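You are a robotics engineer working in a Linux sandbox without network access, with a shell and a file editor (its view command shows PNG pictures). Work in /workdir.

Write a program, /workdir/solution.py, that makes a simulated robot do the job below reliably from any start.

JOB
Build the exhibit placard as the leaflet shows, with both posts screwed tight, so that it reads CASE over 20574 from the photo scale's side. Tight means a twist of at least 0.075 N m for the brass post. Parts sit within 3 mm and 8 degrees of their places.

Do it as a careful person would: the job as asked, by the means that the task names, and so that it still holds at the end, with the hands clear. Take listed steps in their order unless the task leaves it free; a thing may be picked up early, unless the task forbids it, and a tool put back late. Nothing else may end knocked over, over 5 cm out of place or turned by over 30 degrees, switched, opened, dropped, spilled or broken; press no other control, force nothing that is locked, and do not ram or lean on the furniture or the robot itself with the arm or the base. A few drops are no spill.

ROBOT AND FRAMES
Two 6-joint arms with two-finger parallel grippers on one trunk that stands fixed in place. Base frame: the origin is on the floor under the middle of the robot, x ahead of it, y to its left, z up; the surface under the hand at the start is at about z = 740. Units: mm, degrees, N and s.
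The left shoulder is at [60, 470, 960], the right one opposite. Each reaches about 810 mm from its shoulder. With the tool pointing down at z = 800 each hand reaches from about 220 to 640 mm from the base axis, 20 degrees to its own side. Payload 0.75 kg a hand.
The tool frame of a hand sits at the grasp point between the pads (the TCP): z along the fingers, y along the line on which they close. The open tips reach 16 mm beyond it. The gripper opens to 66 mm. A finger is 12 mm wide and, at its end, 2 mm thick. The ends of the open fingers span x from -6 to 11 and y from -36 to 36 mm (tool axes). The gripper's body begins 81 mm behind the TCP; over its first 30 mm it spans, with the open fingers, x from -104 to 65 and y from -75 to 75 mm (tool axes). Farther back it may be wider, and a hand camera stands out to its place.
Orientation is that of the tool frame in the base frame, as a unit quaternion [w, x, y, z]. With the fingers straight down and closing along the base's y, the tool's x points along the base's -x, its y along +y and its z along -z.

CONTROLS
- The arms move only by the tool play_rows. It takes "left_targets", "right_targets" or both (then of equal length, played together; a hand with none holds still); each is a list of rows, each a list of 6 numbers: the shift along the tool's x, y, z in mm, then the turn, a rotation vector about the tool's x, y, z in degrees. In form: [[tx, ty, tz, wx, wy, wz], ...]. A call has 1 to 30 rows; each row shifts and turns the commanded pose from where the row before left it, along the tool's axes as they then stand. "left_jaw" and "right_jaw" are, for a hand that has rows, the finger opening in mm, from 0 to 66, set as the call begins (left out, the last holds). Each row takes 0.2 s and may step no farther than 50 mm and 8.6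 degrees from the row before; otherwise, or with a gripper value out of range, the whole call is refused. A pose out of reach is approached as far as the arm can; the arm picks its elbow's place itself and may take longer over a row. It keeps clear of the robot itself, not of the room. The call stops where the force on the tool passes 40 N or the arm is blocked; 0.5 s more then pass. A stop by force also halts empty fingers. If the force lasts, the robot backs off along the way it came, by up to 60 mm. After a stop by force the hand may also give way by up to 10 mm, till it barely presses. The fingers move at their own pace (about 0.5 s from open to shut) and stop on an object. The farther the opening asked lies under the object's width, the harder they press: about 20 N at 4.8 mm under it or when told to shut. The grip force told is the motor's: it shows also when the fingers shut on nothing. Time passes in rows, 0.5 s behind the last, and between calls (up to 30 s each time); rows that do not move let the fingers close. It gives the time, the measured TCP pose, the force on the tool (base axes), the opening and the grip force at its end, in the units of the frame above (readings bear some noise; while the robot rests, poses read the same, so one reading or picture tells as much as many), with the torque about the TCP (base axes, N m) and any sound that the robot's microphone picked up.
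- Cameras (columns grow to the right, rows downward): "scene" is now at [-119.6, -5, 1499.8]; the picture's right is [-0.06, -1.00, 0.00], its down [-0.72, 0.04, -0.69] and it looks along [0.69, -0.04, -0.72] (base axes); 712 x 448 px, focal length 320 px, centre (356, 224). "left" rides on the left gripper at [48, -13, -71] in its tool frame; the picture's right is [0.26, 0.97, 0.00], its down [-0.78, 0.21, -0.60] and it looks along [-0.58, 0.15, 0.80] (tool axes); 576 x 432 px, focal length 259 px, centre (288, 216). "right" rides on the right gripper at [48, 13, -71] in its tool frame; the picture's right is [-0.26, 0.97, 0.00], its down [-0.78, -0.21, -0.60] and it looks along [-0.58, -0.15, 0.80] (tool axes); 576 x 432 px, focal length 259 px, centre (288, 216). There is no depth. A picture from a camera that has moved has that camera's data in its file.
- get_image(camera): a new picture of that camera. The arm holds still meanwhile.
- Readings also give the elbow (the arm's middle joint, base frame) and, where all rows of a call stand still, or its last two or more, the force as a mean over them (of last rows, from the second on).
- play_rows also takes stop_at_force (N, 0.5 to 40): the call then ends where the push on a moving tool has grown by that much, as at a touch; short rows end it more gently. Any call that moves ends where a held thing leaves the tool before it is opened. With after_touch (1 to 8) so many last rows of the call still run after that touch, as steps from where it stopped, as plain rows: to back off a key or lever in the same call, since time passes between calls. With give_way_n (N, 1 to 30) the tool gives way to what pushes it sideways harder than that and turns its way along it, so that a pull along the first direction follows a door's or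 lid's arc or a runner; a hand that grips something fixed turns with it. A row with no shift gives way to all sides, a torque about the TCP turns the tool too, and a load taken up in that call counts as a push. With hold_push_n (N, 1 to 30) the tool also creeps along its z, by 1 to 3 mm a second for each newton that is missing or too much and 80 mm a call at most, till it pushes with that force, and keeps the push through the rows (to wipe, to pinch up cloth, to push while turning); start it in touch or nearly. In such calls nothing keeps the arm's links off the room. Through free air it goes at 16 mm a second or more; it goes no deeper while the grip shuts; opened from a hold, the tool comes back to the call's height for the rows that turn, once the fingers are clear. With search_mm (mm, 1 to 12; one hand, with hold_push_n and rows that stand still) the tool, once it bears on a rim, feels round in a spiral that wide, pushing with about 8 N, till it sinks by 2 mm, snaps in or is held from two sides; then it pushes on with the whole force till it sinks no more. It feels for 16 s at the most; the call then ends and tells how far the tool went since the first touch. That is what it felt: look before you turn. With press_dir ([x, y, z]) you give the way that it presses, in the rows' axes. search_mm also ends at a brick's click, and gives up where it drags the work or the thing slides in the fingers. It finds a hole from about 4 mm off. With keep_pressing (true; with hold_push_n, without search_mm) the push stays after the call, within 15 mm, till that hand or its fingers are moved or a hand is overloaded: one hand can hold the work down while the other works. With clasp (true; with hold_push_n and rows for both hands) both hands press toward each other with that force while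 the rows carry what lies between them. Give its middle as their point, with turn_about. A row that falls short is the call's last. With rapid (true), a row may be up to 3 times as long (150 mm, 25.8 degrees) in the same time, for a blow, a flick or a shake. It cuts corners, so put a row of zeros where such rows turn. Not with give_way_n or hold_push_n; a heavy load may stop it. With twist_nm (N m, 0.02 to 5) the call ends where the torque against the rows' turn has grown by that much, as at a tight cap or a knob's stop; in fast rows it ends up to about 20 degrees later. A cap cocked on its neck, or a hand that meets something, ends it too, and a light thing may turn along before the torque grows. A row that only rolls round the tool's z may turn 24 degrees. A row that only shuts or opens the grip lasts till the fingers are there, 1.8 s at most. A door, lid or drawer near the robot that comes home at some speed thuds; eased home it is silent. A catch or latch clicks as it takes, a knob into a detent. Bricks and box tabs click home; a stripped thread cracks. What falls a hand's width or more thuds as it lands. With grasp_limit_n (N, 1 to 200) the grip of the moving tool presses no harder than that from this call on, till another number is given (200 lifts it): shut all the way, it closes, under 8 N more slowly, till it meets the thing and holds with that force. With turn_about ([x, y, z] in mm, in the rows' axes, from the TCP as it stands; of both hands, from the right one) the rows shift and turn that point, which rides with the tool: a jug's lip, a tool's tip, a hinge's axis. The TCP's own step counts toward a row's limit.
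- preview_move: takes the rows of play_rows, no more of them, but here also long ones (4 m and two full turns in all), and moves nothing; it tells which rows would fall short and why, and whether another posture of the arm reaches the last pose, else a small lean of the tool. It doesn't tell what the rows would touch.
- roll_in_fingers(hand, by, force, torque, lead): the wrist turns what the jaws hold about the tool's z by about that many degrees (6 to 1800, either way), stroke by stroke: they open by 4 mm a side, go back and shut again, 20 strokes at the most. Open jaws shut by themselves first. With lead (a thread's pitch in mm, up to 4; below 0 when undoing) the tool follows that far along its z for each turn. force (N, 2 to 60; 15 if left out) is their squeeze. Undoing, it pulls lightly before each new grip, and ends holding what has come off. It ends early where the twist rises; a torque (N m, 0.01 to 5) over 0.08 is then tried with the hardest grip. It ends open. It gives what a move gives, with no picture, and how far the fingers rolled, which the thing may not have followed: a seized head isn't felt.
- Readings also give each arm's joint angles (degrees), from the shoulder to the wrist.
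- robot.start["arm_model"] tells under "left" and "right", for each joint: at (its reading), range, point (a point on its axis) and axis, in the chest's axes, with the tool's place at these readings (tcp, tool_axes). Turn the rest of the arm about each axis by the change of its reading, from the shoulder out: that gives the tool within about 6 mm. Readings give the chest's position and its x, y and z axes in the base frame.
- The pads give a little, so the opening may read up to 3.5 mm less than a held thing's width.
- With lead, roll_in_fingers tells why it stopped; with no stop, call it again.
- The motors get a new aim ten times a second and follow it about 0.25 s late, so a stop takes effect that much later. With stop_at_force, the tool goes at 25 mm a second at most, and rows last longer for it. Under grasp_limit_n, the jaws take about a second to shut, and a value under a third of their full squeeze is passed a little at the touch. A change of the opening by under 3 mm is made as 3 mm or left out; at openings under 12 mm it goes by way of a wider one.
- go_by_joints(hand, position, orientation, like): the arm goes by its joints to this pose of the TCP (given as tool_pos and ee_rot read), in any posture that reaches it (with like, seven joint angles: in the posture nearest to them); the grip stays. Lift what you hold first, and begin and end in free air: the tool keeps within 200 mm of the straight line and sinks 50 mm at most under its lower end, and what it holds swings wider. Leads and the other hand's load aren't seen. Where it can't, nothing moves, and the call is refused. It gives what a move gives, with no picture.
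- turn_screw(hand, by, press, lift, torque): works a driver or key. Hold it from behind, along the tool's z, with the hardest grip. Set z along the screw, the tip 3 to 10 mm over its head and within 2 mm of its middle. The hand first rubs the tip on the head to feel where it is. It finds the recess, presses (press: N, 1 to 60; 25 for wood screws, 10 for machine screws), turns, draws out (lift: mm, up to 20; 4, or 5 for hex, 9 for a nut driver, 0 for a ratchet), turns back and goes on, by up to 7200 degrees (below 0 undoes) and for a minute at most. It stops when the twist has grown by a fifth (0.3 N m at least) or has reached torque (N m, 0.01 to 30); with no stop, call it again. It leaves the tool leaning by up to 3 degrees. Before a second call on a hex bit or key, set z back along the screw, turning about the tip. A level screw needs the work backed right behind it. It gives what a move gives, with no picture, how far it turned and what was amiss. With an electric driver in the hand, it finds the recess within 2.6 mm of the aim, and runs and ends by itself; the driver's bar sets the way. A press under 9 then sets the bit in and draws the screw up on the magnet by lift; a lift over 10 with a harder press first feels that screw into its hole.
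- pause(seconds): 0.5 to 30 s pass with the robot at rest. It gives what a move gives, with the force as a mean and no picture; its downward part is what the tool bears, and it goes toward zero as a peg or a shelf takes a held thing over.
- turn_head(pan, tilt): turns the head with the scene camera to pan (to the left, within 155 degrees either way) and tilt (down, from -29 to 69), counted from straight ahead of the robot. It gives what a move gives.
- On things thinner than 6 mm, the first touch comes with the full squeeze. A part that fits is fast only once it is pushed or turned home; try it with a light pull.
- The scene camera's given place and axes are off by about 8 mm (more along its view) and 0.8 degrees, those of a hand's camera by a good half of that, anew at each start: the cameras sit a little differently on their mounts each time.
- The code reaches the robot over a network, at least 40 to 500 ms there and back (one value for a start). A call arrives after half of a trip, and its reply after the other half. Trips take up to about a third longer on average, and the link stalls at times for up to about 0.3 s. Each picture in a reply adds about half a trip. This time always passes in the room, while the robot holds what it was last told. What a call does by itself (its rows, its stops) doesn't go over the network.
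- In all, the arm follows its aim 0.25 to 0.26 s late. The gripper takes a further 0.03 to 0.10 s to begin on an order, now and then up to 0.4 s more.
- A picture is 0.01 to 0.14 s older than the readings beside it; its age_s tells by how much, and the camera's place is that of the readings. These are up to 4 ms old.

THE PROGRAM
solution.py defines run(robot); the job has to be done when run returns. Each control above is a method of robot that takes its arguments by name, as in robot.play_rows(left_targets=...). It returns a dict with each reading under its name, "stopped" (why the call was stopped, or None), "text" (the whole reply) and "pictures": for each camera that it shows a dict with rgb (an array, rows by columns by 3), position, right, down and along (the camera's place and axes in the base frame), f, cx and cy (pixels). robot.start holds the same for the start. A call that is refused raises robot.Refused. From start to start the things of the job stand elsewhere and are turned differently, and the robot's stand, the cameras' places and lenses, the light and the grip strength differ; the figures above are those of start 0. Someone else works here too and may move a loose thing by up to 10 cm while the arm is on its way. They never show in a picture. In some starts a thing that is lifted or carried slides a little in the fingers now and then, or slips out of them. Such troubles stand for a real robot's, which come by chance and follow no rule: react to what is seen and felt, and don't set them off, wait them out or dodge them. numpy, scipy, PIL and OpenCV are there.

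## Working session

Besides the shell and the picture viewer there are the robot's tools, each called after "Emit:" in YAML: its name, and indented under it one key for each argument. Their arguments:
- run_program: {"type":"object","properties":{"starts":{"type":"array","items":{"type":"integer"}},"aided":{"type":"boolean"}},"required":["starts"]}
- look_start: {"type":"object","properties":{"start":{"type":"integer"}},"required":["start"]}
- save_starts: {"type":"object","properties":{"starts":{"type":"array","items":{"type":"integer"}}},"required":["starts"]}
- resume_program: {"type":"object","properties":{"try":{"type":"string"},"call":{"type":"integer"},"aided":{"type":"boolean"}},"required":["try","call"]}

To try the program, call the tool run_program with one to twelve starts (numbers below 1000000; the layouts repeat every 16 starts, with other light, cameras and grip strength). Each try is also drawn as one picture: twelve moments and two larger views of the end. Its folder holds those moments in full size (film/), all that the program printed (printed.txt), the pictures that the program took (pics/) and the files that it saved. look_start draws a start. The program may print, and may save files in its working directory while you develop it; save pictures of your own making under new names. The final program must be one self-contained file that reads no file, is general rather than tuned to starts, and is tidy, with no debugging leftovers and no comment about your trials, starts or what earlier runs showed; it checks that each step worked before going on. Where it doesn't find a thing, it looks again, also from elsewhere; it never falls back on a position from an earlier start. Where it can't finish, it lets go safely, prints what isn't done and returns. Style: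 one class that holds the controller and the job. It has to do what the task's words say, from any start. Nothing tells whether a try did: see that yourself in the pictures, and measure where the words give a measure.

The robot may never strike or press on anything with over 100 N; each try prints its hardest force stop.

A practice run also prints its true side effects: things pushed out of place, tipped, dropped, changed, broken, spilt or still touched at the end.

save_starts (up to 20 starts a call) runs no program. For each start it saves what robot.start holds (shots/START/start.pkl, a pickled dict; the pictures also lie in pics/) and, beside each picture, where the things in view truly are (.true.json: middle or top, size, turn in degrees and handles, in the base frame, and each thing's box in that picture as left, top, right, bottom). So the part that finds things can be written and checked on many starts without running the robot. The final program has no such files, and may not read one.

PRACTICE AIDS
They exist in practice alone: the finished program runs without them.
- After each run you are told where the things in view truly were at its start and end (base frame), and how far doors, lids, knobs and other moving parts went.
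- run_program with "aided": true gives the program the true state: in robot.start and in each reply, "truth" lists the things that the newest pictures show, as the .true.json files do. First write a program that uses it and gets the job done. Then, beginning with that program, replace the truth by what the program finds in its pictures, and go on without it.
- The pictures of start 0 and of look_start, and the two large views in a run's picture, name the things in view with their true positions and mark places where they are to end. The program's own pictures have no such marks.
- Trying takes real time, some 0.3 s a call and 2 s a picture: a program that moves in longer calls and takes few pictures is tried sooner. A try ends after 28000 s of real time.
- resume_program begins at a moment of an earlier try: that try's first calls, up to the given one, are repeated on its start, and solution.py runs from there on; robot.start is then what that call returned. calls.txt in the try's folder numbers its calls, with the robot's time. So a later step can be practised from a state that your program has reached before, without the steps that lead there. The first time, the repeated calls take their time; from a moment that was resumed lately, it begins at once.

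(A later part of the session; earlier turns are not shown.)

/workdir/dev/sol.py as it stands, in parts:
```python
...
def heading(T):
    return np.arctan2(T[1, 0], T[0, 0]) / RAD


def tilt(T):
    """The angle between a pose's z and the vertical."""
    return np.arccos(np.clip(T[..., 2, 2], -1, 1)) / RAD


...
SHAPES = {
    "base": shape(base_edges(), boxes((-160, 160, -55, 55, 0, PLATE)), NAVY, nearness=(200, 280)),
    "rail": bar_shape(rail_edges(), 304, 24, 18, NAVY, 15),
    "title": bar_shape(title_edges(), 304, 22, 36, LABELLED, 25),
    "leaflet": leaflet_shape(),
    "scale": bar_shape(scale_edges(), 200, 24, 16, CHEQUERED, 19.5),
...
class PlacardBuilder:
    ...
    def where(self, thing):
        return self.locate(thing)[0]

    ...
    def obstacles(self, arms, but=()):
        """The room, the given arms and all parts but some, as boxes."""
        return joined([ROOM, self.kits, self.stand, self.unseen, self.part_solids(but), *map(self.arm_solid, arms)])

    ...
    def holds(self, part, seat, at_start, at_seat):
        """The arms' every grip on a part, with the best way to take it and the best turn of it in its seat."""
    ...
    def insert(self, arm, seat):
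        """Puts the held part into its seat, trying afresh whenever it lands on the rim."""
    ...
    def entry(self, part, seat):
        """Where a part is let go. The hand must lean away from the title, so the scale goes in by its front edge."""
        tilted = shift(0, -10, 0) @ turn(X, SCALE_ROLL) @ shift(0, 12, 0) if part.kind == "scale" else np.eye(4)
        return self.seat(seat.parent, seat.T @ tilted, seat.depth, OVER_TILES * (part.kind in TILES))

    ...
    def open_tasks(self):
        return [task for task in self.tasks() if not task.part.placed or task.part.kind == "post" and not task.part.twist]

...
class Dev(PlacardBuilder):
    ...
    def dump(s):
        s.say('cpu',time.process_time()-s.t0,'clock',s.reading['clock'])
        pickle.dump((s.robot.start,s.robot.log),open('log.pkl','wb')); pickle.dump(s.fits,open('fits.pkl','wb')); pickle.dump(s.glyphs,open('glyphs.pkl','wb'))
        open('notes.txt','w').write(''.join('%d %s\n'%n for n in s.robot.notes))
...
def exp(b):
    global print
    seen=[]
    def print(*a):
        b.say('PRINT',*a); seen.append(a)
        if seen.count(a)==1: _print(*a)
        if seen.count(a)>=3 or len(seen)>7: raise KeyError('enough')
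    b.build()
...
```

```bash
cd /workdir && cat src/f_u_survey.py; cat dev/build.py dev/e12.py dev/brief.sh; for s in 64 65 66 67 68 69 70 71 72 73 74 75; do echo "== $s"; grep -n "PRINT" runs/025_start$s/notes.txt | cut -c1-160; done
```

```text
    # ------------------------------------------------------------ finding the parts

    def calibrate(self):
        """Shows each hand camera its own fingers against the wall."""
        for arm in self.arms.values():
            self.park(arm)
        for arm in self.arms.values():
            self.travel(arm, shift(480, 430 * SIDE[arm.hand], 1130) @ turn(Y, -75) @ DOWN)
            for gap in (66, 46, 26):
                self.set_jaw(arm, gap)
                self.find_fingers(arm)
        self.call("turn_head", pan=0, tilt=50)

    def middle(self, part):
        return (self.where(part) @ part.shape.solid[0][0])[:3, 3]

    def measure_base(self):
        """Looks at the base with each empty hand, which also shows how that arm's readings err."""
        seen = False
        for arm in self.arms.values():
            for distance, x in () if arm.held else (((280, 340), 0), ((240, 280), -90 * SIDE[arm.hand])):
                view = self.look(apply(self.where(self.base), [x, 0, 20]), [self.base], distance, (50, 85), arms=[arm])
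                seen |= bool(view and self.track(view, self.base))
        self.base.found = self.base.measured = seen

    def inspect(self, part):
        """Looks at a part from nearby, and at one that has been astray from both sides. One that isn't there is missing."""
        T, rough = self.where(part), part.astray and not part.measured and not part.looks
        facing = T[:3, 1] if tilt(T) < 45 or tilt(T) > 135 else T[:3, 2]
        sides = np.arctan2(facing[1], facing[0]) / RAD + np.array([0, 180])
        if part.kind == "post":
            angles = {"elevation": (35, 60)}
        elif (part.astray or part.kind in TILES and part.measured) and not rough:
            angles = {"elevation": (28, 50), "sides": sides[[part.looks % 2]], "width": 40}
        else:
            angles = {"elevation": (40, 65), "sides": sides, "width": 50} if part.kind in TILES else {}
        part.looks += 1
        view = self.look(self.middle(part), [part], np.add(part.shape.nearness, 50 * rough), **angles)
        if view is None:
            return
        if not part.measured:
            self.loosen(part.link, self.levelled(part, NUDGED * (.22 if part.kind == "post" and not part.astray else 1)))
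        seen = (self.relocate if part.measured else self.track)(view, part, .85 if rough else .6)
        part.found = bool(seen) or seen is None and not rough
        if part.found and part.astray and part.kind in BARS:
            self.weigh_bar(view, part)
        self.take_in(view, but=part)

    def take_in(self, view, but=None):
        """Measures what else lies near a hand camera, and looks there for what is missing."""
        eye = self.camera(view)[0][:3, 3]
        for part in self.parts:
            wanted = part.found and part is not but and part.parent is None and part.kind not in SCENERY
            if wanted and norm(self.middle(part) - eye) < 300 and (part.measured or part.kind != "scale"):
                self.track(view, part, .75)
        self.find_missing(view)

    def note_parts(self):
        """Rights the tiles' frames by their glyphs, and puts the stand under the two stored posts."""
        for tile in self.read_row("number") + self.read_row("letter"):
            if tile.flip and not tile.placed:
                self.reframe(tile, FLIPS[tile.flip])
                tile.marks, tile.flip = tile.marks[:, np.arange(len(FLIPS)) ^ tile.flip], 0
        feet = [self.where(post)[:2, 3] for post in self.every("post") if post.found and post.shape is not BARE_POST]
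        if len(feet) == 2 and norm(feet[0] - feet[1]) < 80:
            angle = np.arctan2(*(feet[0] - feet[1])[::-1]) / RAD
            self.stand = moved(shift(*np.mean(feet, 0), TABLE) @ turn(Z, angle), boxes((-56, 56, -26, 26, 0, 36)))
        elif feet and not (norm(self.stand[0][:, :2, 3] - feet[0]) < PAIR + 12).any():
            self.stand = moved(shift(*feet[0], TABLE), boxes((-70, 70, -70, 70, 0, 36)))

    def survey(self):
        """Finds every part, measures it from nearby and reads the tiles. What has gone is looked for afresh."""
        for arm in self.arms.values():
            self.park(arm)
        view = self.picture()
        for part in self.parts:
            part.looks = 0
            if part.found and part.parent is None:
                need = .3 if part is self.base and any(not bar.found for bar in self.parts if bar.kind in BARS) else .5
                part.found = self.track(view, part, need) is not False and not self.has_slid(view, part)
        for _ in range(3):
            self.find_missing(view)
        spots = list(np.stack(grid((320, 480, 640), np.linspace(*self.area[:, 1] + (130, -130), 5), [TABLE]), -1))
        spots += [np.r_[self.middle(part)[:2], TABLE] + aside for part in self.parts if self.upset and not part.found
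                  for aside in (0, 25 * Y)]
        for _ in range(80):
            self.note_parts()
            parts = [part for part in self.parts if part.kind not in SCENERY and not hasattr(part.parent, "hand")]
            missing = [part for part in parts if not part.found]
            unsure = [part for part in parts if part.found and part.looks < 3 + part.astray
                      and (not part.measured or part.astray and not part.parent)]
            # The hands stay above whatever may stand where it isn't yet known to.
            height = max([POST + 6 if part.kind == "post" else 52 for part in missing + unsure], default=0)
            self.unseen = boxes((*self.area.T.ravel(), TABLE - 1, TABLE + height))
            if not unsure and not missing:
                unsure = [part for part in parts if part.kind in TILES and part.sureness < .2 and part.looks < 5]
            if self.base.found and not self.base.measured:
                self.measure_base()
            elif unsure:
                hand = min([self.where(arm)[:3, 3] for arm in self.arms.values()], key=lambda place: place[2])
                self.inspect(min(unsure, key=lambda part: (part.kind != "post", norm(self.middle(part) - hand))))
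            elif missing and spots:
                spot = spots.pop(norm(np.array(spots) - self.middle(missing[0])).argmin())
                view = self.look(spot, [], (230, 290), (55, 85))
                if view:
                    self.take_in(view)
            else:
                break
        self.unseen = boxes()
        if missing:
            raise Setback("the %s can't be found" % missing[0].kind)

import sys,glob
files=sorted(glob.glob('/workdir/src/*.py'))
src=''.join(open(f).read() for f in files)
if len(sys.argv)>1:
    for a,b in (("            if likeness.max() > .55 and","            self.dbg(view, tile, k, size, grey, likeness, contrast, weight)\n"),("        return ways[best][0], poses[best]","        self.merit = merits\n")):
        assert a in src,a; src=src.replace(a,b+a)
    src+='\n'+open('/workdir/dev/devlib.py').read()+'\n'
    for f in sys.argv[1:]: src+=open(f).read()
open('/workdir/solution.py','w').write(src)
open('/workdir/dev/sol.py','w').write(src)
def _peck(s,arm,seat,aim):
    s.hov=None; h=PlacardBuilder.peck(s,arm,seat,aim); tr(s,arm.held); s.say('PECK',arm.held.kind,'%.1f'%h,'aim',np.array(aim,float),'hover',s.hov[:3],'seen',s.offset(arm.held,seat),'F',arm.force); return h
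def _lower(s,arm,seat,*a,**k):
    if s.hov is None: s.hov=s.offset(arm.held,seat)
    PlacardBuilder.lower(s,arm,seat,*a,**k)
Dev.peck=_peck; Dev.lower=_lower; Dev.hov=None
def _wind(s,arm,seat,tools,width,**o):
    n=len(s.robot.log); r=PlacardBuilder.wind(s,arm,seat,tools,width,**o); h=arm.hand
    T=[t for c in s.robot.log[n:] for t in c[2].get('truth',[])]; P=apply(s.where(seat.parent)@seat.T,66*Z)
    y=[(t['yaw'],t['foot_top_z'][0]) for t in T if t['name']=='brass post' and norm(t['centre']-P)<20][:1]; B=[(t['centre'][:2],t['yaw']) for t in T if t['name']=='placard base'][:1]
    s.say('WIND',h,'n',len(tools),'%.0f %s'%r,'before',y,B)
    return r
Dev.wind=_wind
def _mark(name):
    def f(s,*a,**k):
        p=[x for x in a if hasattr(x,'kind')]
        s.say('>>',name,*[(x.kind,x.number) for x in p],'t=%.0f'%s.reading['clock']); r=getattr(PlacardBuilder,name)(s,*a,**k)
        if name in('put',): tr(s,p[0]); s.say('PUT',p[0].kind,s.offset(p[0],a[1]))
        if name=='screw': s.say('SCREWED',p[0].turned,'%.3f'%p[0].twist)
        if name=='survey': s.say('TILES',[(p.number,TEXT[p.kind][p.place],'%.2f'%p.sureness) for p in s.parts if p.kind in TILES])
        return r
    setattr(Dev,name,f)
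for _n in('survey','put','screw','pick','set_down','review','recover','finish','confirm'): _mark(_n)
_print=print
def exp(b):
    global print
    seen=[]
    def print(*a):
        b.say('PRINT',*a); seen.append(a)
        if seen.count(a)==1: _print(*a)
        if seen.count(a)>=3 or len(seen)>7: raise KeyError('enough')
    b.build()
def run(robot): guarded(robot,exp)
#!/bin/bash
# brief.sh RUN from to [width]
awk -v a=$2 -v b=$3 '$1>=a && $1<=b' runs/$1/notes.txt | cut -c1-${4:-170}
== 64
170:328 PRINT Setback: the post isn't in its place.
486:950 PRINT Setback: the left arm was stopped on its way.
639:1147 PRINT The placard is built.
== 65
512:854 PRINT The placard is built.
== 66
219:370 PRINT Setback: the number is not where it was.
532:807 PRINT The placard is built.
== 67
279:515 PRINT Setback: the number is not where it was.
572:925 PRINT The placard is built.
== 68
207:487 PRINT Setback: the fingers missed the post.
255:660 PRINT Setback: the fingers missed the post.
374:888 PRINT Setback: no grip on the number can be reached.
390:890 PRINT Setback: no grip on the number can be reached.
406:891 PRINT Setback: no grip on the number can be reached.
== 69
518:849 PRINT The placard is built.
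== 70
502:820 PRINT The placard is built.
== 71
484:801 PRINT The placard is built.
== 72
481:786 PRINT The placard is built.
== 73
126:198 PRINT Setback: the post has slipped out.
160:208 PRINT Setback: no grip on the post can be reached.
424:781 PRINT Setback: no grip on the rail can be reached.
440:783 PRINT Setback: no grip on the rail can be reached.
456:784 PRINT Setback: no grip on the rail can be reached.
== 74
214:545 PRINT Setback: the fingers missed the post.
599:1228 PRINT Setback: the title is caught on something.
605:1232 PRINT Setback: the left arm was stopped on its way.
611:1236 PRINT Setback: the left arm was stopped on its way.
614:1237 PRINT Setback: the title has slipped out.
674:1305 PRINT Setback: the title can't be found.
711:1353 PRINT Setback: the base can't be found.
763:1415 PRINT Setback: the base can't be found.
== 75
440:801 PRINT Setback: the right arm was stopped on its way.
503:858 PRINT The placard is built.
```

```bash
cd /workdir && dev/brief.sh 025_start73 100 215 200 | head -120
```

```text
103 WIND left n 42 328 0.08 before [(8.0, 760.0)] [([459.0, -38.0], -89.0)]
104    track l base 0 True  0.71 n105 s2 [ 0.3 -0.2  1.3  0.3 -0.1  0. ] 0.71 n105 s2 [ 0.3 -0.2  1.3  0.4 -0.1 -0. ]
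115 WIND left n 42 328 0.07 before [(42.0, 759.0)] [([459.0, -38.0], -89.0)]
116    track l base 0 True  0.74 n108 s1 [-0.4 -0.4  0.4  0.2  0.   0. ] 0.77 n111 s1 [-0.4 -0.4  0.4  0.3 -0.   0.1]
127 WIND left n 42 328 0.07 before [(75.0, 758.0)] [([459.0, -38.0], -89.0)]
128    track l base 0 True  0.78 n115 s1 [-0.4 -0.4  0.2  0.1 -0.1  0. ] 0.78 n114 s0 [-0.4 -0.3  0.4  0.1 -0.2  0. ]
137 WIND left n 42 328 0.06 before [(110.0, 757.0)] [([459.0, -38.0], -89.0)]
138    track l base 0 True  0.72 n98 s1 [ 0.1  0.   0.3  0.3 -0.   0. ] 0.70 n96 s1 [ 0.2  0.   0.3  0.4 -0.  -0. ]
145    <play_rows> stopped in row 21 (left hand): the torque grew by the amount asked; the commanded pose is now the measured one
147 WIND left n 42 160 None before [(142.0, 756.0)] [([459.0, -38.0], -89.0)]
148    track l base 0 True  0.78 n134 s1 [ 0.3 -0.4  0.2  0.2  0.1  0. ] 0.78 n136 s0 [-0.2 -0.3  0.2  0.2 -0.1  0.1]
156 WIND left n 11 40 0.03 before [(19.0, 756.0)] [([459.0, -38.0], -89.0)]
157    track l base 0 True  0.84 n101 s2 [-0.8  0.6 -0.8  0.4  0.1  0.1] 0.83 n100 s1 [-0.8  0.7 -0.8  0.3  0.   0.2]
165 WIND left n 11 40 0.11 before [(19.0, 756.0)] [([459.0, -38.0], -89.0)]
166    track l base 0 True  0.79 n93 s1 [ 0.3 -0.1  0.2  0.2 -0.1  0. ] 0.80 n94 s1 [ 0.3 -0.   0.3  0.2 -0.2  0.1]
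174 WIND left n 11 40 0.18 before [(12.0, 756.0)] [([459.0, -38.0], -89.0)]
175    track l base 0 True  0.79 n94 s1 [ 0.2 -0.4  0.2  0.1 -0.1 -0. ] 0.80 n95 s0 [ 0.2 -0.4  0.2  0.2 -0.1 -0. ]
184 WIND left n 11 40 0.17 before [(8.0, 756.0)] [([459.0, -38.0], -89.0)]
185 SCREWED 1472.0 0.140
185 >> put ('post', 7) t=458
185 PLAN post 7 right w 16 pad [ 0.  0. 45.] lean -30 off 0 take 1.7 give 0.4 
185 >> pick ('post', 7) t=458
190    track r post 7 True  0.91 n92 s1 [ 1.   0.4  0.4  0.4 -0.8 -1. ]
192    track r post 7 True  0.93 n86 s1 [-1.8 -1.1  2.2  0.4 -0.4  1.9]
196    track r post 7 True  0.86 n63 s5 [-3.  -3.6  1.  -0.1 -2.4 -0.2] 0.86 n76 s5 [ -4.6  -5.2 -10.9  -1.   -1.1  -0.1]
198 PRINT Setback: the post has slipped out.
198 >> recover t=490
198 >> survey t=490
200    track s base 0 True  0.95 n537 s1 [ 0.5 -0.1  0.2 -0.5  0.1 -0.1]
200    track s rail 1 True  0.97 n331 s1 [ 0.3  0.4 -0.6 -0.1 -0.  -0.1]
200    track s title 2 True  0.94 n328 s1 [ 1.  -0.3 -0.1  0.3  0.1 -0.1]
200    track s leaflet 3 True  0.78 n136 s1 [-0.  -1.3  1.6  0.1 -0.1  0. ]
200    track s scale 4 True  0.97 n265 s0 [-0.6 -0.7 -0.3  0.  -0.2  0.1]
200    track s block 5 True  0.86 n241 s0 [-0.4  0.3 -0.8  0.  -0.1 -0. ]
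200    track s letter 8 True  0.94 n85 s1 [-0.7 -0.6 -0.7  0.2 -0.   0.2]
200    track s letter 9 True  0.92 n83 s0 [-0.  -0.4 -0.8  0.1  0.1  0.1]
200    track s letter 10 True  0.98 n88 s0 [ 0.  -0.  -0.2 -0.   0.  -0. ]
200    track s letter 11 True  0.98 n88 s1 [-2.1  1.  -1.4  0.  -0.  -0.2]
200    track s number 12 True  1.00 n90 s0 [-0.6  0.7 -0.4 -0.   0.1  0. ]
200    track s number 13 True  0.74 n46 s1 [-1.1  1.6 -3.   0.1 -0.1 -0. ]
200    track s number 14 True  1.00 n90 s0 [-0.2 -0.3 -0.4  0.2  0.  -0. ]
200    track s number 15 True  0.96 n86 s0 [ 0.3 -0.   0.2  0.1  0.  -0. ]
200    track s number 16 True  1.00 n90 s0 [ 0.7  1.3 -1.1  0.1 -0.   0. ]
200    track s post 7 True  0.77 n77 s2 [ 11.8   2.3 -12.2  -0.1  -1.9   0. ]
200 ADOPT s post 7 True [ 375. -150.  746.] -32 0  [0.77 0.39] share 0.77
202    track r post 7 False  0.28 n27 s5 [ 3.   4.8 -3.5  7.7 -2.6 -0.2]
202    track r rail 1 True  1.00 n222 s1 [ 1.2  0.2  0.4  0.  -0.1  0.1]
202    track r scale 4 True  0.99 n159 s1 [-0.2 -0.4 -0.4 -0.2 -0.  -0.1]
202    track r post 7 True  0.85 n99 s11 [ 22.2 -11.2 -32.    5.3  12.   -0.2]
202 ADOPT r post 7 True [ 489. -184.  789.] 170 76 TUMBLED [0.31 0.38 0.87] share 0.85
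204    track r post 7 True  0.64 n14 s2 [ 3.3  2.7  0.4 -1.4 -7.8 -0.3]
204    track r scale 4 True  1.00 n49 s0 [-0.5  0.5  0.1  0.   0.  -0.1]
206    track r post 7 True  0.75 n18 s12 [-15.8   3.9   9.9   0.1  14.7   0.3]
206    track r rail 1 True  0.98 n45 s1 [ 0.7  0.7  0.2  0.1 -0.1  0.1]
208    track r post 7 True  0.90 n57 s1 [-2.3 -0.3  4.8  3.6  3.1  0.5]
208    track r scale 4 True  1.00 n69 s0 [-0.2  0.7  0.2  0.1 -0.  -0. ]
208 TILES [(8, 'A', '0.74'), (9, 'S', '0.86'), (10, 'E', '1.24'), (11, 'C', '0.63'), (12, '2', '0.63'), (13, '0', '0.44'), (14, '7', '1.03'), (15, '4', '0.26'), (16, '5', '0.56')]
208 PLAN title 2 right w 22 pad [22.  0. 25.] lean -35 off 20 take 12.2 give 1.5 station [ 561. -344.  740.] 144 0
208 >> put ('post', 7) t=516
208 PRINT Setback: no grip on the post can be reached.
208 >> recover t=516
208 >> survey t=516
210    track s base 0 True  0.99 n442 s1 [ 0.1  0.  -0.1 -0.4  0.1 -0.2]
210    track s rail 1 True  0.98 n231 s0 [-0.2 -0.  -0.5 -0.1 -0.  -0.1]
210    track s title 2 True  0.94 n330 s1 [ 0.5 -0.  -0.4  0.3  0.1 -0. ]
210    track s leaflet 3 True  0.79 n137 s0 [-0.  -1.   1.3  0.  -0.1  0. ]
210    track s scale 4 True  0.98 n253 s0 [-0.2 -0.4 -0.3  0.  -0.1  0.1]
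210    track s block 5 True  0.85 n238 s0 [-0.2  0.3 -0.5 -0.  -0.1  0. ]
210    track s post 7 True  0.77 n49 s6 [-14.7   1.5  12.2  -0.3   8.9  -0.8]
210    track s letter 8 True  0.82 n74 s0 [-0.7 -0.5 -0.8  0.1 -0.   0.2]
210    track s letter 9 True  0.94 n85 s0 [-0.3 -0.5 -1.2  0.1  0.   0.1]
210    track s letter 10 True  0.97 n87 s0 [-0.4 -0.4 -0.9 -0.1 -0.  -0. ]
210    track s letter 11 True  0.93 n84 s0 [-1.6  1.1 -1.6  0.1 -0.1 -0.1]
210    track s number 12 True  1.00 n90 s0 [-0.4  0.5 -0.5 -0.   0.1  0. ]
210    track s number 13 True  0.76 n47 s1 [-1.1  1.7 -3.   0.1 -0.1 -0. ]
210    track s number 14 True  1.00 n90 s0 [-0.2 -0.2 -0.3  0.1  0.  -0. ]
210    track s number 15 True  0.96 n86 s0 [ 0.4  0.1 -0.   0.1  0.  -0. ]
210    track s number 16 True  1.00 n90 s0 [ 0.5  1.1 -1.   0.1 -0.   0. ]
212    track r post 7 True  0.89 n56 s2 [ 6.  -4.8 -2.4  0.2  0.9 -0.4] 0.90 n57 s1 [ 6.4 -5.2 -2.4 -0.4  0.5 -0.3]
214    track r post 7 True  0.82 n51 s5 [11.3 -7.9 -6.3  0.8  1.2 -2.2] 0.82 n51 s4 [11.2 -7.5 -6.4  1.4  1.1 -1.6]
214    track r rail 1 True  0.95 n39 s1 [-0.9 -0.4 -1.  -0.1  0.2  0. ]
```

```bash
cd /workdir && dev/brief.sh 025_start73 395 440 200; cat dev/devlib.py; ls runs/025_start73
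```

```text
402 WIND right n 42 328 0.09 before [(-81.0, 756.0)] [([459.0, -38.0], -88.0)]
403    track r base 0 True  0.82 n208 s0 [ 0.1  0.2  0.2 -0.   0.   0. ] 0.82 n208 s0 [ 0.1  0.2  0.2 -0.   0.   0. ]
408    <play_rows> stopped in row 4 (right hand): the torque grew by the amount asked; the commanded pose is now the measured one
410 WIND right n 42 24 None before [(-81.0, 756.0)] [([459.0, -38.0], -88.0)]
411    track r base 0 True  0.83 n204 s0 [-0.1 -0.1 -0.   0.   0.   0. ] 0.83 n204 s0 [-0.1 -0.1 -0.   0.  -0.   0. ]
419 WIND right n 11 40 0.08 before [(-81.0, 756.0)] [([459.0, -38.0], -88.0)]
420    track r base 0 True  0.75 n157 s0 [ 0.2  0.1 -0.1 -0.  -0.  -0. ] 0.76 n158 s0 [ 0.1  0.1 -0.1 -0.   0.  -0. ]
427 WIND right n 11 40 0.09 before [(-81.0, 756.0)] [([459.0, -38.0], -88.0)]
428    track r base 0 True  0.76 n155 s1 [-0.9  0.8  0.2  0.   0.1  0. ] 0.76 n155 s0 [-0.9  0.8  0.2 -0.   0.1  0. ]
437 WIND right n 11 40 0.1 before [(-81.0, 756.0)] [([459.0, -38.0], -88.0)]
438    track r base 0 True  0.75 n157 s0 [ 0.2 -0.4  0.1 -0.1  0.   0. ] 0.75 n157 s0 [ 0.2 -0.4  0.1 -0.1  0.   0. ]
# ======== development only
import pickle,traceback,time,sys
np.set_printoptions(precision=2,suppress=True,linewidth=160)
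KIND={'placard base':'base','letter rail':'rail','title bar':'title','photo scale':'scale','brass post':'post','number tile':'number','letter tile':'letter','tile block':'block','leaflet':'leaflet'}
class Logged:
    def __init__(s,robot): s.robot=robot; s.start=robot.start; s.Refused=robot.Refused; s.log=[]; s.notes=[]; s.n=0
    def __getattr__(s,name):
        f=getattr(s.robot,name)
        def g(**a):
            try: r=f(**a)
            except s.Refused as e: s.log.append((name,a,{'refused':str(e)})); s.notes.append((len(s.log),'REFUSED %s %s'%(name,e))); raise
            s.log.append((name,a,r))
            if 'text' in r and name!='get_image':
                extra=[l for l in r['text'].split('\n') if l.strip() and not any(l.startswith(k) for k in ('stops so far','clock','left_','right_','chest','head','truth','left joints','right joints'))]
                if extra: s.notes.append((len(s.log),'   <%s> '%name+' | '.join(extra)[:400]))
            return r
        return g
class Dev(PlacardBuilder):
    def __init__(s,robot):
        super().__init__(Logged(robot)); s.fits=[]; s.these=[]; s.lastfit=None; s.t0=time.process_time(); s.glyphs=[]
        for i,p in enumerate(s.parts): p.number=i
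    def say(s,*a): s.robot.notes.append((len(s.robot.log),' '.join(str(np.round(x,2)) if isinstance(x,(float,np.ndarray,np.floating)) else str(x) for x in a)))
    def picture(s,arm=None):
        v=super().picture(arm); v.n=len(s.robot.log); return v
    def match(s,view,T,edges,cover):
        f=super().match(view,T,edges,cover); s.lastfit=f; s.these.append(f)
        if f: s.fits.append(dict(n=view.n,uv=f.uv,agrees=f.agrees,share=f.share,T=T@twist(f.change),kind=getattr(s,'tracking',None),f=view.f,centre=view.centre))
        return f
    def track(s,view,part,*a,**k):
        s.tracking=part.kind; s.these=[]; s.loosened=False
        r=super().track(view,part,*a,**k); s.tracking=None
        if r is not None: s.say('   track',view.arm.hand[0] if view.arm else 's',part.kind,part.number,r,'STRAYED' if s.loosened else '',*[('%.2f n%d s%.0f %s'%(f.share,f.count,f.surprise,np.round(f.change,1)) if f else '-') for f in s.these])
        if len(s.these)>1 and s.these[1] and not s.loosened and r: s.fits.pop()
        elif len(s.these)>1 and s.these[0] and s.these[1]: s.fits.pop(-2)
        return r
    def loosen(s,*a,**k): s.loosened=True; super().loosen(*a,**k)
    def dump(s):
        s.say('cpu',time.process_time()-s.t0,'clock',s.reading['clock'])
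        pickle.dump((s.robot.start,s.robot.log),open('log.pkl','wb')); pickle.dump(s.fits,open('fits.pkl','wb')); pickle.dump(s.glyphs,open('glyphs.pkl','wb'))
        open('notes.txt','w').write(''.join('%d %s\n'%n for n in s.robot.notes))
    def dbg(s,view,tile,k,size,grey,likeness,contrast,weight): s.glyphs.append((getattr(view,'n',0),tile.number,k,size,grey,likeness,contrast,weight))
    def from_truth(s,truth,sig=(1,1,.2,.1,.1,1)):
        for t in truth:
            k=KIND.get(t['name'])
            if k:
                p=[p for p in s.every(k) if not p.found][0]; p.found=p.measured=True
                s.attach(p,None,shift(t['centre'][0],t['centre'][1],t['foot_top_z'][0])@turn(Z,t['yaw']),(2,2,.5,2,2,.1) if k=='post' else sig)
    def of(s,kind): return [p for p in s.parts if p.kind==kind]
    def adopt(s,view,part,T,tumbled):
        super().adopt(view,part,T,tumbled); s.say('ADOPT',view.arm.hand[0] if view.arm else 's',part.kind,part.number,part.found,T[:3,3].round(),'%.0f %.0f'%(heading(T),tilt(T)),'TUMBLED' if tumbled else '',np.array(s.merit),'share %.2f'%(s.lastfit.share if s.lastfit else 0))
    def plan(s,part,seat,*a,**k):
        h=super().plan(part,seat,*a,**k); s.say('PLAN',part.kind,part.number,h.arm.hand,'w',h.width,'pad',apply(h.grip,PAD).round(),'lean %.0f off %.0f'%(np.degrees(np.arctan2(h.grip[2,0],-h.grip[2,2])),norm(untwist(inv(h.grip)@h.approach)[3:])),'take %.1f give %.1f'%(h.take,h.give),'' if h.station is None else 'station %s %.0f %.0f'%(h.station[:3,3].round(),heading(h.station),tilt(h.station))); return h
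    def check(s,truth):
        out=[]; B=[t for t in truth if t['name']=='placard base']; W=shift(*B[0]['centre'][:2],740)@turn(Z,B[0]['yaw'])@inv(s.where(s.base)) if B and s.base.found else np.eye(4)
        for p in s.parts:
            if not p.found: out.append('no-'+p.kind); continue
            T=[t for t in truth if KIND.get(t['name'])==p.kind]
            if not T or p.kind=='leaflet': continue
            c=apply(W,s.middle(p))[:2]; t=min(T,key=lambda t:norm(c-t['centre'][:2])); d=norm(c-t['centre'][:2]); a=(heading(s.where(p))-t['yaw']+180)%360-180
            if p.kind not in TILES+('base',) or not p.measured: a=(a+90)%180-90
            if d>(6 if p.measured else 16) or abs(a)>(5 if p.measured else 30) and p.kind!='post': out.append('BAD-%s%d(%.0f,%.0f)'%(p.kind,p.number,d,a))
        return out
def guarded(robot,f):
    b=Dev(robot)
    try: f(b)
    except Exception: b.say(traceback.format_exc()); sys.stdout.write(traceback.format_exc()[-120:])
    finally: b.dump()
def status(b,arm,tag):
    r=b.reading; h=arm.hand
    b.say(tag,'t',r['clock'],'F',r[h+'_force'],'T',r[h+'_ft_torque'],'gap',arm.gap,r[h+'_grasp_force'])
def truth(b,name,near):
    T=[t for t in b.robot.log[-1][2].get('truth',[]) if t['name']==name]
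    if T: t=min(T,key=lambda t:norm(np.array(t['centre'])-near)); b.say('   truth',{k:v for k,v in t.items() if k not in('box','name','size')})
def tr(b,part):
    T=[t for t in b.robot.log[-1][2].get('truth',[]) if KIND.get(t['name'])==part.kind]
    if T:
        W=b.where(part); c=apply(W,part.shape.solid[0][0,:3,3]); t=min(T,key=lambda t:norm(np.array(t['centre'])-c)); b.say('   truth',t['centre'],'yaw',t['yaw'],'tilt',t['tilt'],t['foot_top_z'],'est',c,'%.0f %.0f'%(heading(W),tilt(W)))
def _peck(s,arm,seat,aim):
    h=PlacardBuilder.peck(s,arm,seat,aim); tr(s,arm.held); s.say('PECK',arm.held.kind,'aim',np.array(aim,float),'hover',s.hov[:3],'felt',s.felt[:3],'seen',s.offset(arm.held,seat),'F',arm.force); return h
def _lower(s,arm,seat,*a,**k):
    s.hov=s.offset(arm.held,seat); h=PlacardBuilder.lower(s,arm,seat,*a,**k); s.felt=s.offset(arm.held,seat); return h
Dev.peck=_peck; Dev.lower=_lower
calls.txt
film
film.png
fits.pkl
glyphs.pkl
log.pkl
notes.txt
pics
printed.txt
solution.py
```

```bash
cd /workdir && awk '$1>=214' runs/025_start73/notes.txt | grep -v "track\|WIND\|truth" | cut -c1-190 | head -90
```

```text
218 TILES [(8, 'A', '0.74'), (9, 'S', '0.86'), (10, 'E', '1.24'), (11, 'C', '0.63'), (12, '2', '0.63'), (13, '0', '0.44'), (14, '7', '1.03'), (15, '4', '0.26'), (16, '5', '0.56')]
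218 PLAN title 2 right w 22 pad [22.  0. 25.] lean -35 off 20 take 12.3 give 1.5 station [ 559. -304.  740.] -120 0
218 >> put ('post', 7) t=544
218 PLAN post 7 right w 16 pad [-6.  0. 41.] lean -62 off 0 take 4.0 give 3.9 
218 >> pick ('post', 7) t=544
249 PECK post -2.1 aim [0. 0.] hover [-0.27 -0.22  8.31] seen [-0.12  0.45 -2.11  0.07  0.3   0.24] F [-8.8 -7.8  7.5]
252 >> confirm ('post', 7) t=612
253 PUT post [  0.21   0.51  -2.11   0.28   0.02 165.24]
253 >> screw ('post', 7) t=612
305    <play_rows> stopped in row 21 (right hand): the torque grew by the amount asked; the commanded pose is now the measured one
373    <play_rows> stopped in row 6 (right hand): the torque grew by the amount asked; the commanded pose is now the measured one
381    <play_rows> stopped in row 8 (right hand): the torque grew by the amount asked; the commanded pose is now the measured one
391    <play_rows> stopped in row 4 (right hand): the torque grew by the amount asked; the commanded pose is now the measured one
408    <play_rows> stopped in row 4 (right hand): the torque grew by the amount asked; the commanded pose is now the measured one
476    <play_rows> stopped in row 11 (right hand): the torque grew by the amount asked; the commanded pose is now the measured one
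485    <play_rows> stopped in row 13 (right hand): the torque grew by the amount asked; the commanded pose is now the measured one
547 SCREWED 2136.0 0.050
547 PLAN title 2 right w 22 pad [22.  0. 25.] lean -35 off 20 take 12.3 give 1.5 station [ 307. -360.  740.] 107 0
547 >> put ('number', 12) t=1246
547 PLAN number 12 left w 12 pad [ 0.  0. 38.] lean -0 off 0 take 0.0 give inf station [341. -10. 740.] -54 0
547 >> pick ('number', 12) t=1246
560 >> set_down t=1282
568 PLAN number 12 right w 12 pad [ 0.  0. 38.] lean -40 off 0 take 0.8 give 2.6 
568 >> pick ('number', 12) t=1301
592 PECK number 11.3 aim [0. 0.] hover [-0.09  0.54 15.37] seen [-1.22  0.76 11.17  0.16  0.49 -0.12] F [-9.1 -9.7  7.6]
603 PECK number 0.3 aim [ 0.61 -0.38] hover [ 1.24  0.1  11.85] seen [ 0.46  0.12  0.28 -0.07  0.12 -0.39] F [-4.4 -5.   6.6]
606 >> confirm ('number', 12) t=1370
607 PUT number [ 0.79 -0.12  0.19 -0.3   0.02  0.12]
607 >> put ('number', 13) t=1370
607 PLAN number 13 left w 12 pad [ 0.  0. 38.] lean -0 off 0 take 0.0 give inf station [339.  20. 740.] -171 0
607 >> pick ('number', 13) t=1370
616 >> set_down t=1395
623 PLAN number 13 right w 12 pad [ 0.  0. 38.] lean -30 off 0 take 0.4 give 0.8 
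623 >> pick ('number', 13) t=1412
651 PECK number 0.1 aim [0. 0.] hover [ 0.81 -1.92 13.77] seen [-1.37  1.22 -0.04  0.54  0.31 -0.  ] F [-2.9 -4.6  9. ]
654 >> confirm ('number', 13) t=1476
655 PUT number [-1.31  0.97 -0.52  0.1   0.35 -0.17]
655 >> put ('number', 16) t=1476
655 PLAN number 16 left w 12 pad [ 0.  0. 38.] lean -30 off 0 take 0.4 give 1.8 
655 >> pick ('number', 16) t=1476
683 PECK number 0.2 aim [0. 0.] hover [ 0.04 -0.14 15.75] seen [ 1.28  1.01  0.03  0.08 -0.43 -0.13] F [-6.5  6.6  6. ]
686 >> confirm ('number', 16) t=1537
687 PUT number [ 1.09  0.54  0.09 -0.81 -0.19 -0.18]
687 >> put ('number', 14) t=1537
687 PLAN number 14 left w 12 pad [ 0.  0. 38.] lean -0 off 0 take 0.0 give inf station [345.   4. 740.] -167 0
687 >> pick ('number', 14) t=1537
695 >> set_down t=1556
702 PLAN number 14 right w 12 pad [ 0.  0. 38.] lean -0 off 0 take 0.0 give 0.5 
702 >> pick ('number', 14) t=1570
726 PECK number 0.0 aim [0. 0.] hover [ 0.34 -0.16 15.71] seen [-0.31  0.32  0.    0.11 -0.06 -0.06] F [ 1.3 -0.5  9.7]
729 >> confirm ('number', 14) t=1626
730 PUT number [-0.03  0.19  0.02 -0.56 -0.76 -0.18]
730 >> put ('number', 15) t=1626
730 PLAN number 15 left w 12 pad [ 0.  0. 38.] lean -10 off 0 take 0.0 give inf station [347.   6. 740.] -12 0
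730 >> pick ('number', 15) t=1626
739 >> set_down t=1650
746 PLAN number 15 right w 12 pad [ 0.  0. 38.] lean -20 off 0 take 0.2 give 2.9 
746 >> pick ('number', 15) t=1667
772 PECK number -2.6 aim [0. 0.] hover [-0.17 -0.13 16.17] seen [ 0.52  0.62 -2.6  -0.02  0.03 -0.07] F [-7.6 -7.   7.3]
775 >> confirm ('number', 15) t=1724
776 PUT number [-0.24 -1.4  -2.67  1.42 -0.85  0.36]
776 >> review t=1724
781 PLAN title 2 right w 22 pad [22.  0. 25.] lean -35 off 20 take 12.3 give 1.5 station [ 597. -256.  740.] -103 0
781 >> put ('rail', 1) t=1737
781 PRINT Setback: no grip on the rail can be reached.
781 >> recover t=1737
781 >> survey t=1737
783 TILES [(8, 'A', '0.74'), (9, 'S', '0.86'), (10, 'E', '1.24'), (11, 'C', '0.63'), (12, '2', '1.59'), (13, '0', '0.92'), (14, '7', '3.30'), (15, '4', '1.29'), (16, '5', '1.65')]
783 PLAN title 2 right w 22 pad [22.  0. 25.] lean -35 off 20 take 12.3 give 1.5 station [ 594. -371.  740.] 140 0
783 >> put ('rail', 1) t=1747
783 PRINT Setback: no grip on the rail can be reached.
783 >> recover t=1747
783 >> survey t=1747
784 TILES [(8, 'A', '0.74'), (9, 'S', '0.86'), (10, 'E', '1.24'), (11, 'C', '0.63'), (12, '2', '1.59'), (13, '0', '0.92'), (14, '7', '3.30'), (15, '4', '1.29'), (16, '5', '1.65')]
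784 PLAN title 2 right w 22 pad [22.  0. 25.] lean -35 off 20 take 12.2 give 1.5 station [ 567. -222.  740.] -119 0
784 >> put ('rail', 1) t=1747
784 PRINT Setback: no grip on the rail can be reached.
784 Traceback (most recent call last):
  File "solution.py", line 2015, in build
    self.work()
    ~~~~~~~~~^^
  File "solution.py", line 1956, in work
    self.do(task.part, task.seat)
    ~~~~~~~^^^^^^^^^^^^^^^^^^^^^^
  File "solution.py", line 1929, in do
    self.put(part, seat)
    ~~~~~~~~^^^^^^^^^^^^
  File "solution.py", line 2128, in f
    s.say('>>',name,*[(x.kind,x.number) for x in p],'t=%.0f'%s.reading['clock']); r=getattr(PlacardBuilder,name)(s,*a,**k)
                                                                                    ~~~~~~~~~~~~~~~~~~~~~~~~~~~~^^^^^^^^^^
```

View /workdir/runs/025_start73/film.png

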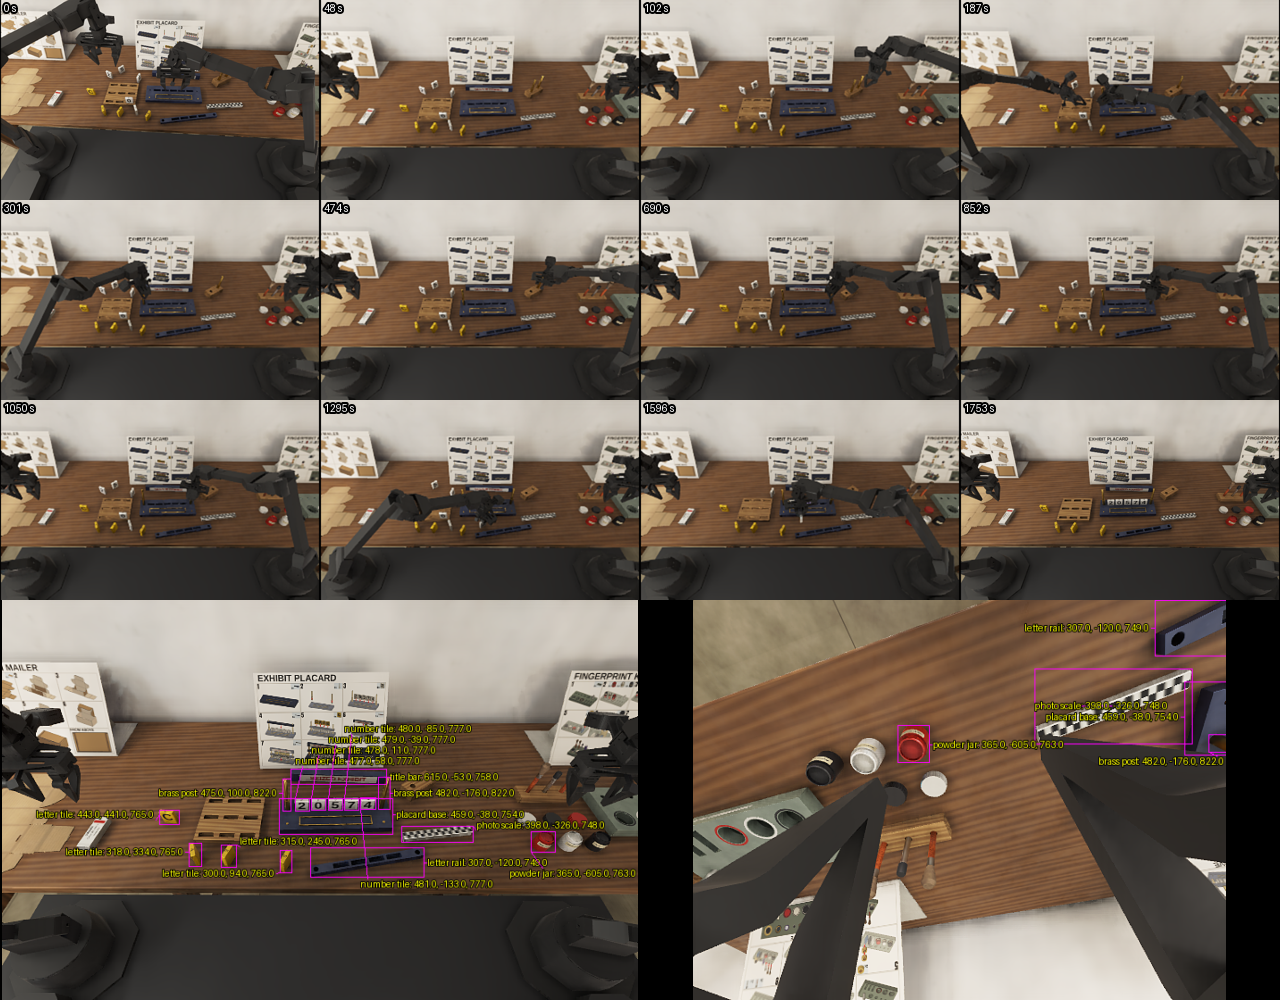

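```bash
cd /workdir && awk '$1>=253 && $1<=547' runs/025_start73/notes.txt | grep "WIND" | cut -c1-120; tail -3 runs/025_start73/notes.txt; grep -h SCREWED runs/025_start*/notes.txt | awk '{printf "%s ", $4}'; cat runs/025_start73/printed.txt | tail -20 | cut -c1-300
```

```text
269 WIND right n 42 328 0.08 before [(-81.0, 760.0)] [([459.0, -38.0], -88.0)]
279 WIND right n 42 328 0.05 before [(-49.0, 759.0)] [([459.0, -38.0], -88.0)]
289 WIND right n 42 328 0.09 before [(-15.0, 758.0)] [([459.0, -38.0], -88.0)]
300 WIND right n 42 328 0.06 before [(18.0, 757.0)] [([459.0, -38.0], -88.0)]
307 WIND right n 42 144 None before [(51.0, 756.0)] [([459.0, -38.0], -88.0)]
317 WIND right n 11 40 0.09 before [(-67.0, 756.0)] [([459.0, -38.0], -88.0)]
327 WIND right n 11 40 0.13 before [(-67.0, 756.0)] [([459.0, -38.0], -88.0)]
337 WIND right n 11 40 0.13 before [(-75.0, 756.0)] [([459.0, -38.0], -88.0)]
344 WIND right n 11 40 0.16 before [(-77.0, 756.0)] [([459.0, -38.0], -88.0)]
352 WIND right n 11 40 0.14 before [(-80.0, 756.0)] [([459.0, -38.0], -88.0)]
360 WIND right n 11 40 0.1 before [(-81.0, 756.0)] [([459.0, -38.0], -88.0)]
367 WIND right n 11 40 0.13 before [(-81.0, 756.0)] [([459.0, -38.0], -88.0)]
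375 WIND right n 42 24 None before [(-81.0, 756.0)] [([459.0, -38.0], -88.0)]
383 WIND right n 42 48 None before [(-81.0, 756.0)] [([459.0, -38.0], -88.0)]
393 WIND right n 42 24 None before [(-81.0, 756.0)] [([459.0, -38.0], -88.0)]
402 WIND right n 42 328 0.09 before [(-81.0, 756.0)] [([459.0, -38.0], -88.0)]
410 WIND right n 42 24 None before [(-81.0, 756.0)] [([459.0, -38.0], -88.0)]
419 WIND right n 11 40 0.08 before [(-81.0, 756.0)] [([459.0, -38.0], -88.0)]
427 WIND right n 11 40 0.09 before [(-81.0, 756.0)] [([459.0, -38.0], -88.0)]
437 WIND right n 11 40 0.1 before [(-81.0, 756.0)] [([459.0, -38.0], -88.0)]
446 WIND right n 11 40 0.11 before [(-81.0, 756.0)] [([459.0, -38.0], -88.0)]
453 WIND right n 11 40 0.09 before [(-81.0, 756.0)] [([459.0, -38.0], -88.0)]
461 WIND right n 11 40 0.13 before [(-81.0, 756.0)] [([459.0, -38.0], -88.0)]
468 WIND right n 11 40 0.15 before [(-81.0, 756.0)] [([459.0, -38.0], -88.0)]
478 WIND right n 42 72 None before [(-81.0, 756.0)] [([459.0, -38.0], -88.0)]
487 WIND right n 42 80 None before [(-81.0, 756.0)] [([459.0, -38.0], -88.0)]
497 WIND right n 11 40 0.1 before [(-81.0, 756.0)] [([459.0, -38.0], -88.0)]
504 WIND right n 11 40 0.15 before [(-81.0, 756.0)] [([459.0, -38.0], -88.0)]
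514 WIND right n 11 40 0.1 before [(-81.0, 756.0)] [([459.0, -38.0], -88.0)]
521 WIND right n 11 40 0.07 before [(-81.0, 756.0)] [([459.0, -38.0], -88.0)]
529 WIND right n 11 40 0.17 before [(-81.0, 756.0)] [([459.0, -38.0], -88.0)]
537 WIND right n 11 40 0.14 before [(-81.0, 756.0)] [([459.0, -38.0], -88.0)]
546 WIND right n 11 40 0.11 before [(-81.0, 756.0)] [([459.0, -38.0], -88.0)]
KeyError: 'enough'

784 cpu 109.19 clock 1747.0
0.090 0.080 0.140 0.110 0.180 0.190 0.080 0.170 0.150 0.110 0.190 0.090 0.090 0.090 0.180 0.120 0.150 0.130 0.140 0.050 0.120 0.160 0.100 0.110 Setback: the post has slipped out.
Setback: no grip on the post can be reached.
Setback: no grip on the rail can be reached.
n(seen)>7: raise KeyError('enough')
                                        ^^^^^^^^^^^^^^^^^^^^^^^^
KeyError: 'enough'
```

```bash
cd /workdir && cat > dev/replay.py <<'EOF'
"""replay.py RUN N -> runs the run's own solution on its log up to call N; pickles the builder's state to /tmp/state_RUN_N.pkl"""
import sys,pickle,os,importlib.util,numpy as np
class Stop(BaseException): pass
class Fake:
    class Refused(Exception): pass
    def __init__(s,start,log,n): s.start=start; s.log=log; s.i=0; s.n=n
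    def __getattr__(s,name):
        def g(**a):
            if s.i>=s.n or s.i>=len(s.log): raise Stop()
            nm,args,r=s.log[s.i]; s.i+=1
            if nm!=name: print('DIVERGED at',s.i,nm,name); raise Stop()
            if 'refused' in r: raise s.Refused(r['refused'])
            return r
        return g
def load(path):
    spec=importlib.util.spec_from_file_location('m',path); m=importlib.util.module_from_spec(spec); sys.modules['m']=m; spec.loader.exec_module(m); return m
def state(run,n,code=None):
    """The builder at call n of a run; with `code`, as an instance of that file's Dev."""
    f='/tmp/state_%s_%d.pkl'%(run,n); d='/workdir/runs/'+run
    if not os.path.exists(f):
        m=load(d+'/solution.py'); start,log=pickle.load(open(d+'/log.pkl','rb'))
        b=m.Dev(Fake(start,log,n))
        try: m.exp(b)
        except (Stop,KeyError): pass
        for p in b.parts: p.shape='BARE' if p.shape is m.BARE_POST else p.kind
        st={k:v for k,v in b.__dict__.items() if k not in('robot','fits','glyphs','these','lastfit')}
        pickle.dump(st,open(f,'wb'))
    m=load(code or '/workdir/dev/sol.py'); st=pickle.load(open(f,'rb'))
    b=m.Dev.__new__(m.Dev); b.__dict__.update(st); b.fits=[];b.glyphs=[];b.these=[];b.lastfit=None
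    b.robot=m.Record(log=[],notes=[],Refused=Fake.Refused)
    for p in b.parts: p.shape=m.BARE_POST if p.shape=='BARE' else m.SHAPES[p.kind]
    return m,b
if __name__=='__main__': state(sys.argv[1],int(sys.argv[2]))
EOF
time python3 dev/replay.py 025_start73 781
```

```text
Setback: the post has slipped out.
Setback: no grip on the post can be reached.
Setback: no grip on the rail can be reached.
real	1m41.525s
user	1m43.771s
sys	0m1.643s
```

```bash
cd /workdir && cat > /tmp/d1.py <<'EOF'
import sys; sys.path.insert(0,'/workdir/dev')
from replay import *
m,b=state('025_start73',781)
globals().update({k:v for k,v in m.__dict__.items() if not k.startswith('__')})
for p in b.parts: print(p.kind,p.number,p.found,p.placed,b.where(p)[:3,3].round(),round(heading(b.where(p))),round(float(tilt(b.where(p)))))
print('stand',b.stand[0][:,:3,3],b.stand[1], 'unseen',b.unseen[1])
t=b.open_tasks()[0]; print(t.part.kind)
around=b.obstacles([],[t.part])
H=b.holds(t.part,b.entry(t.part,t.seat),around,around)
print(min(h.take for h in H),min(h.give for h in H))
for but in b.parts:
    around=b.obstacles([],[t.part,but]); H=b.holds(t.part,b.entry(t.part,t.seat),around,around)
    print(but.kind,but.number,min(h.take for h in H),min(h.give for h in H))
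EOF
python3 /tmp/d1.py
```

```text
base 0 True False [460. -38. 740.] -88 0
rail 1 True False [ 308. -122.  740.] 101 0
title 2 True False [618. -52. 740.] -92 0
leaflet 3 True False [674.   0. 740.] -89 0
scale 4 True False [ 402. -328.  740.] 98 0
block 5 True False [449. 266. 740.] -89 0
post 6 True True [475. 101. 756.] -88 0
post 7 True True [ 485. -175.  756.] -88 0
letter 8 True False [317. 334. 740.] -158 0
letter 9 True False [301.  93. 740.] 156 0
letter 10 True False [315. 245. 740.] 159 0
letter 11 True False [441. 442. 740.] -96 0
number 12 True True [476.  59. 752.] -88 0
number 13 True True [479.  12. 752.] -88 1
number 14 True True [482. -84. 752.] -88 0
number 15 True True [ 483. -133.  751.] -88 1
number 16 True True [480. -38. 752.] -88 1
stand [[ 378.13 -151.77  758.  ]] [[70. 70. 18.]] unseen []
rail
inf 0.3879327787329791
base 0 inf 0.3879327787329791
rail 1 inf 0.3879327787329791
title 2 inf 0.3879327787329791
leaflet 3 inf 0.3879327787329791
scale 4 inf 0.3879327787329791
block 5 inf 0.3879327787329791
post 6 inf 0.3879327787329791
post 7 inf 0.3879327787329791
letter 8 inf 0.3879327787329791
letter 9 inf 0.3879327787329791
letter 10 inf 0.3879327787329791
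letter 11 inf 0.3879327787329791
number 12 inf 0.3879327787329791
number 13 inf 0.3879327787329791
number 14 inf 0.3879327787329791
number 15 inf 0.3879327787329791
number 16 inf 0.3879327787329791
```

```bash
cd /workdir && awk '$1>=440 && $1<=614' runs/025_start74/notes.txt | grep -v "track\|WIND" | cut -c1-200 | tail -40; dev/brief.sh 025_start74 575 614 220 | grep track
```

```text
545 PRINT Setback: the fingers missed the post.
545 >> recover t=1111
547 >> survey t=1115
550 TILES [(8, 'C', '1.03'), (9, 'E', '0.24'), (10, 'S', '0.38'), (11, 'A', '1.44'), (12, '2', '0.76'), (13, '0', '0.54'), (14, '4', '0.43'), (15, '7', '0.47'), (16, '5', '0.26')]
550 PLAN title 2 right w 22 pad [22.  0. 25.] lean -28 off 12 take 6.7 give inf station [296. -58. 740.] -75 0
550 >> confirm ('post', 6) t=1121
552 >> screw ('post', 6) t=1133
564    <play_rows> stopped in row 4 (right hand): the torque grew by the amount asked; the commanded pose is now the measured one
577    track r base 0 True  0.81 n92 s0 [-0.   0.3 -0.1  0.1  0.1 -0.1] 0.81 n92 s0 [-0.   0.3 -0.1  0.1  0.1 -0.1]
584    track r base 0 True  0.85 n106 s1 [-0.2  0.9  0.1  0.1  0.1  0. ] 0.86 n107 s0 [-0.3  0.8  0.1 -0.   0.1  0. ]
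595    track r base 0 True  0.85 n96 s1 [ 0.2  0.7 -0.1  0.1  0.1  0.1] 0.85 n96 s0 [ 0.2  0.7 -0.   0.   0.1  0.1]
606    track r base 0 True  0.81 n104 s0 [ 0.4 -0.4 -0.1 -0.   0.   0.1] 0.81 n104 s0 [ 0.4 -0.4 -0.  -0.1  0.1  0.1]
```

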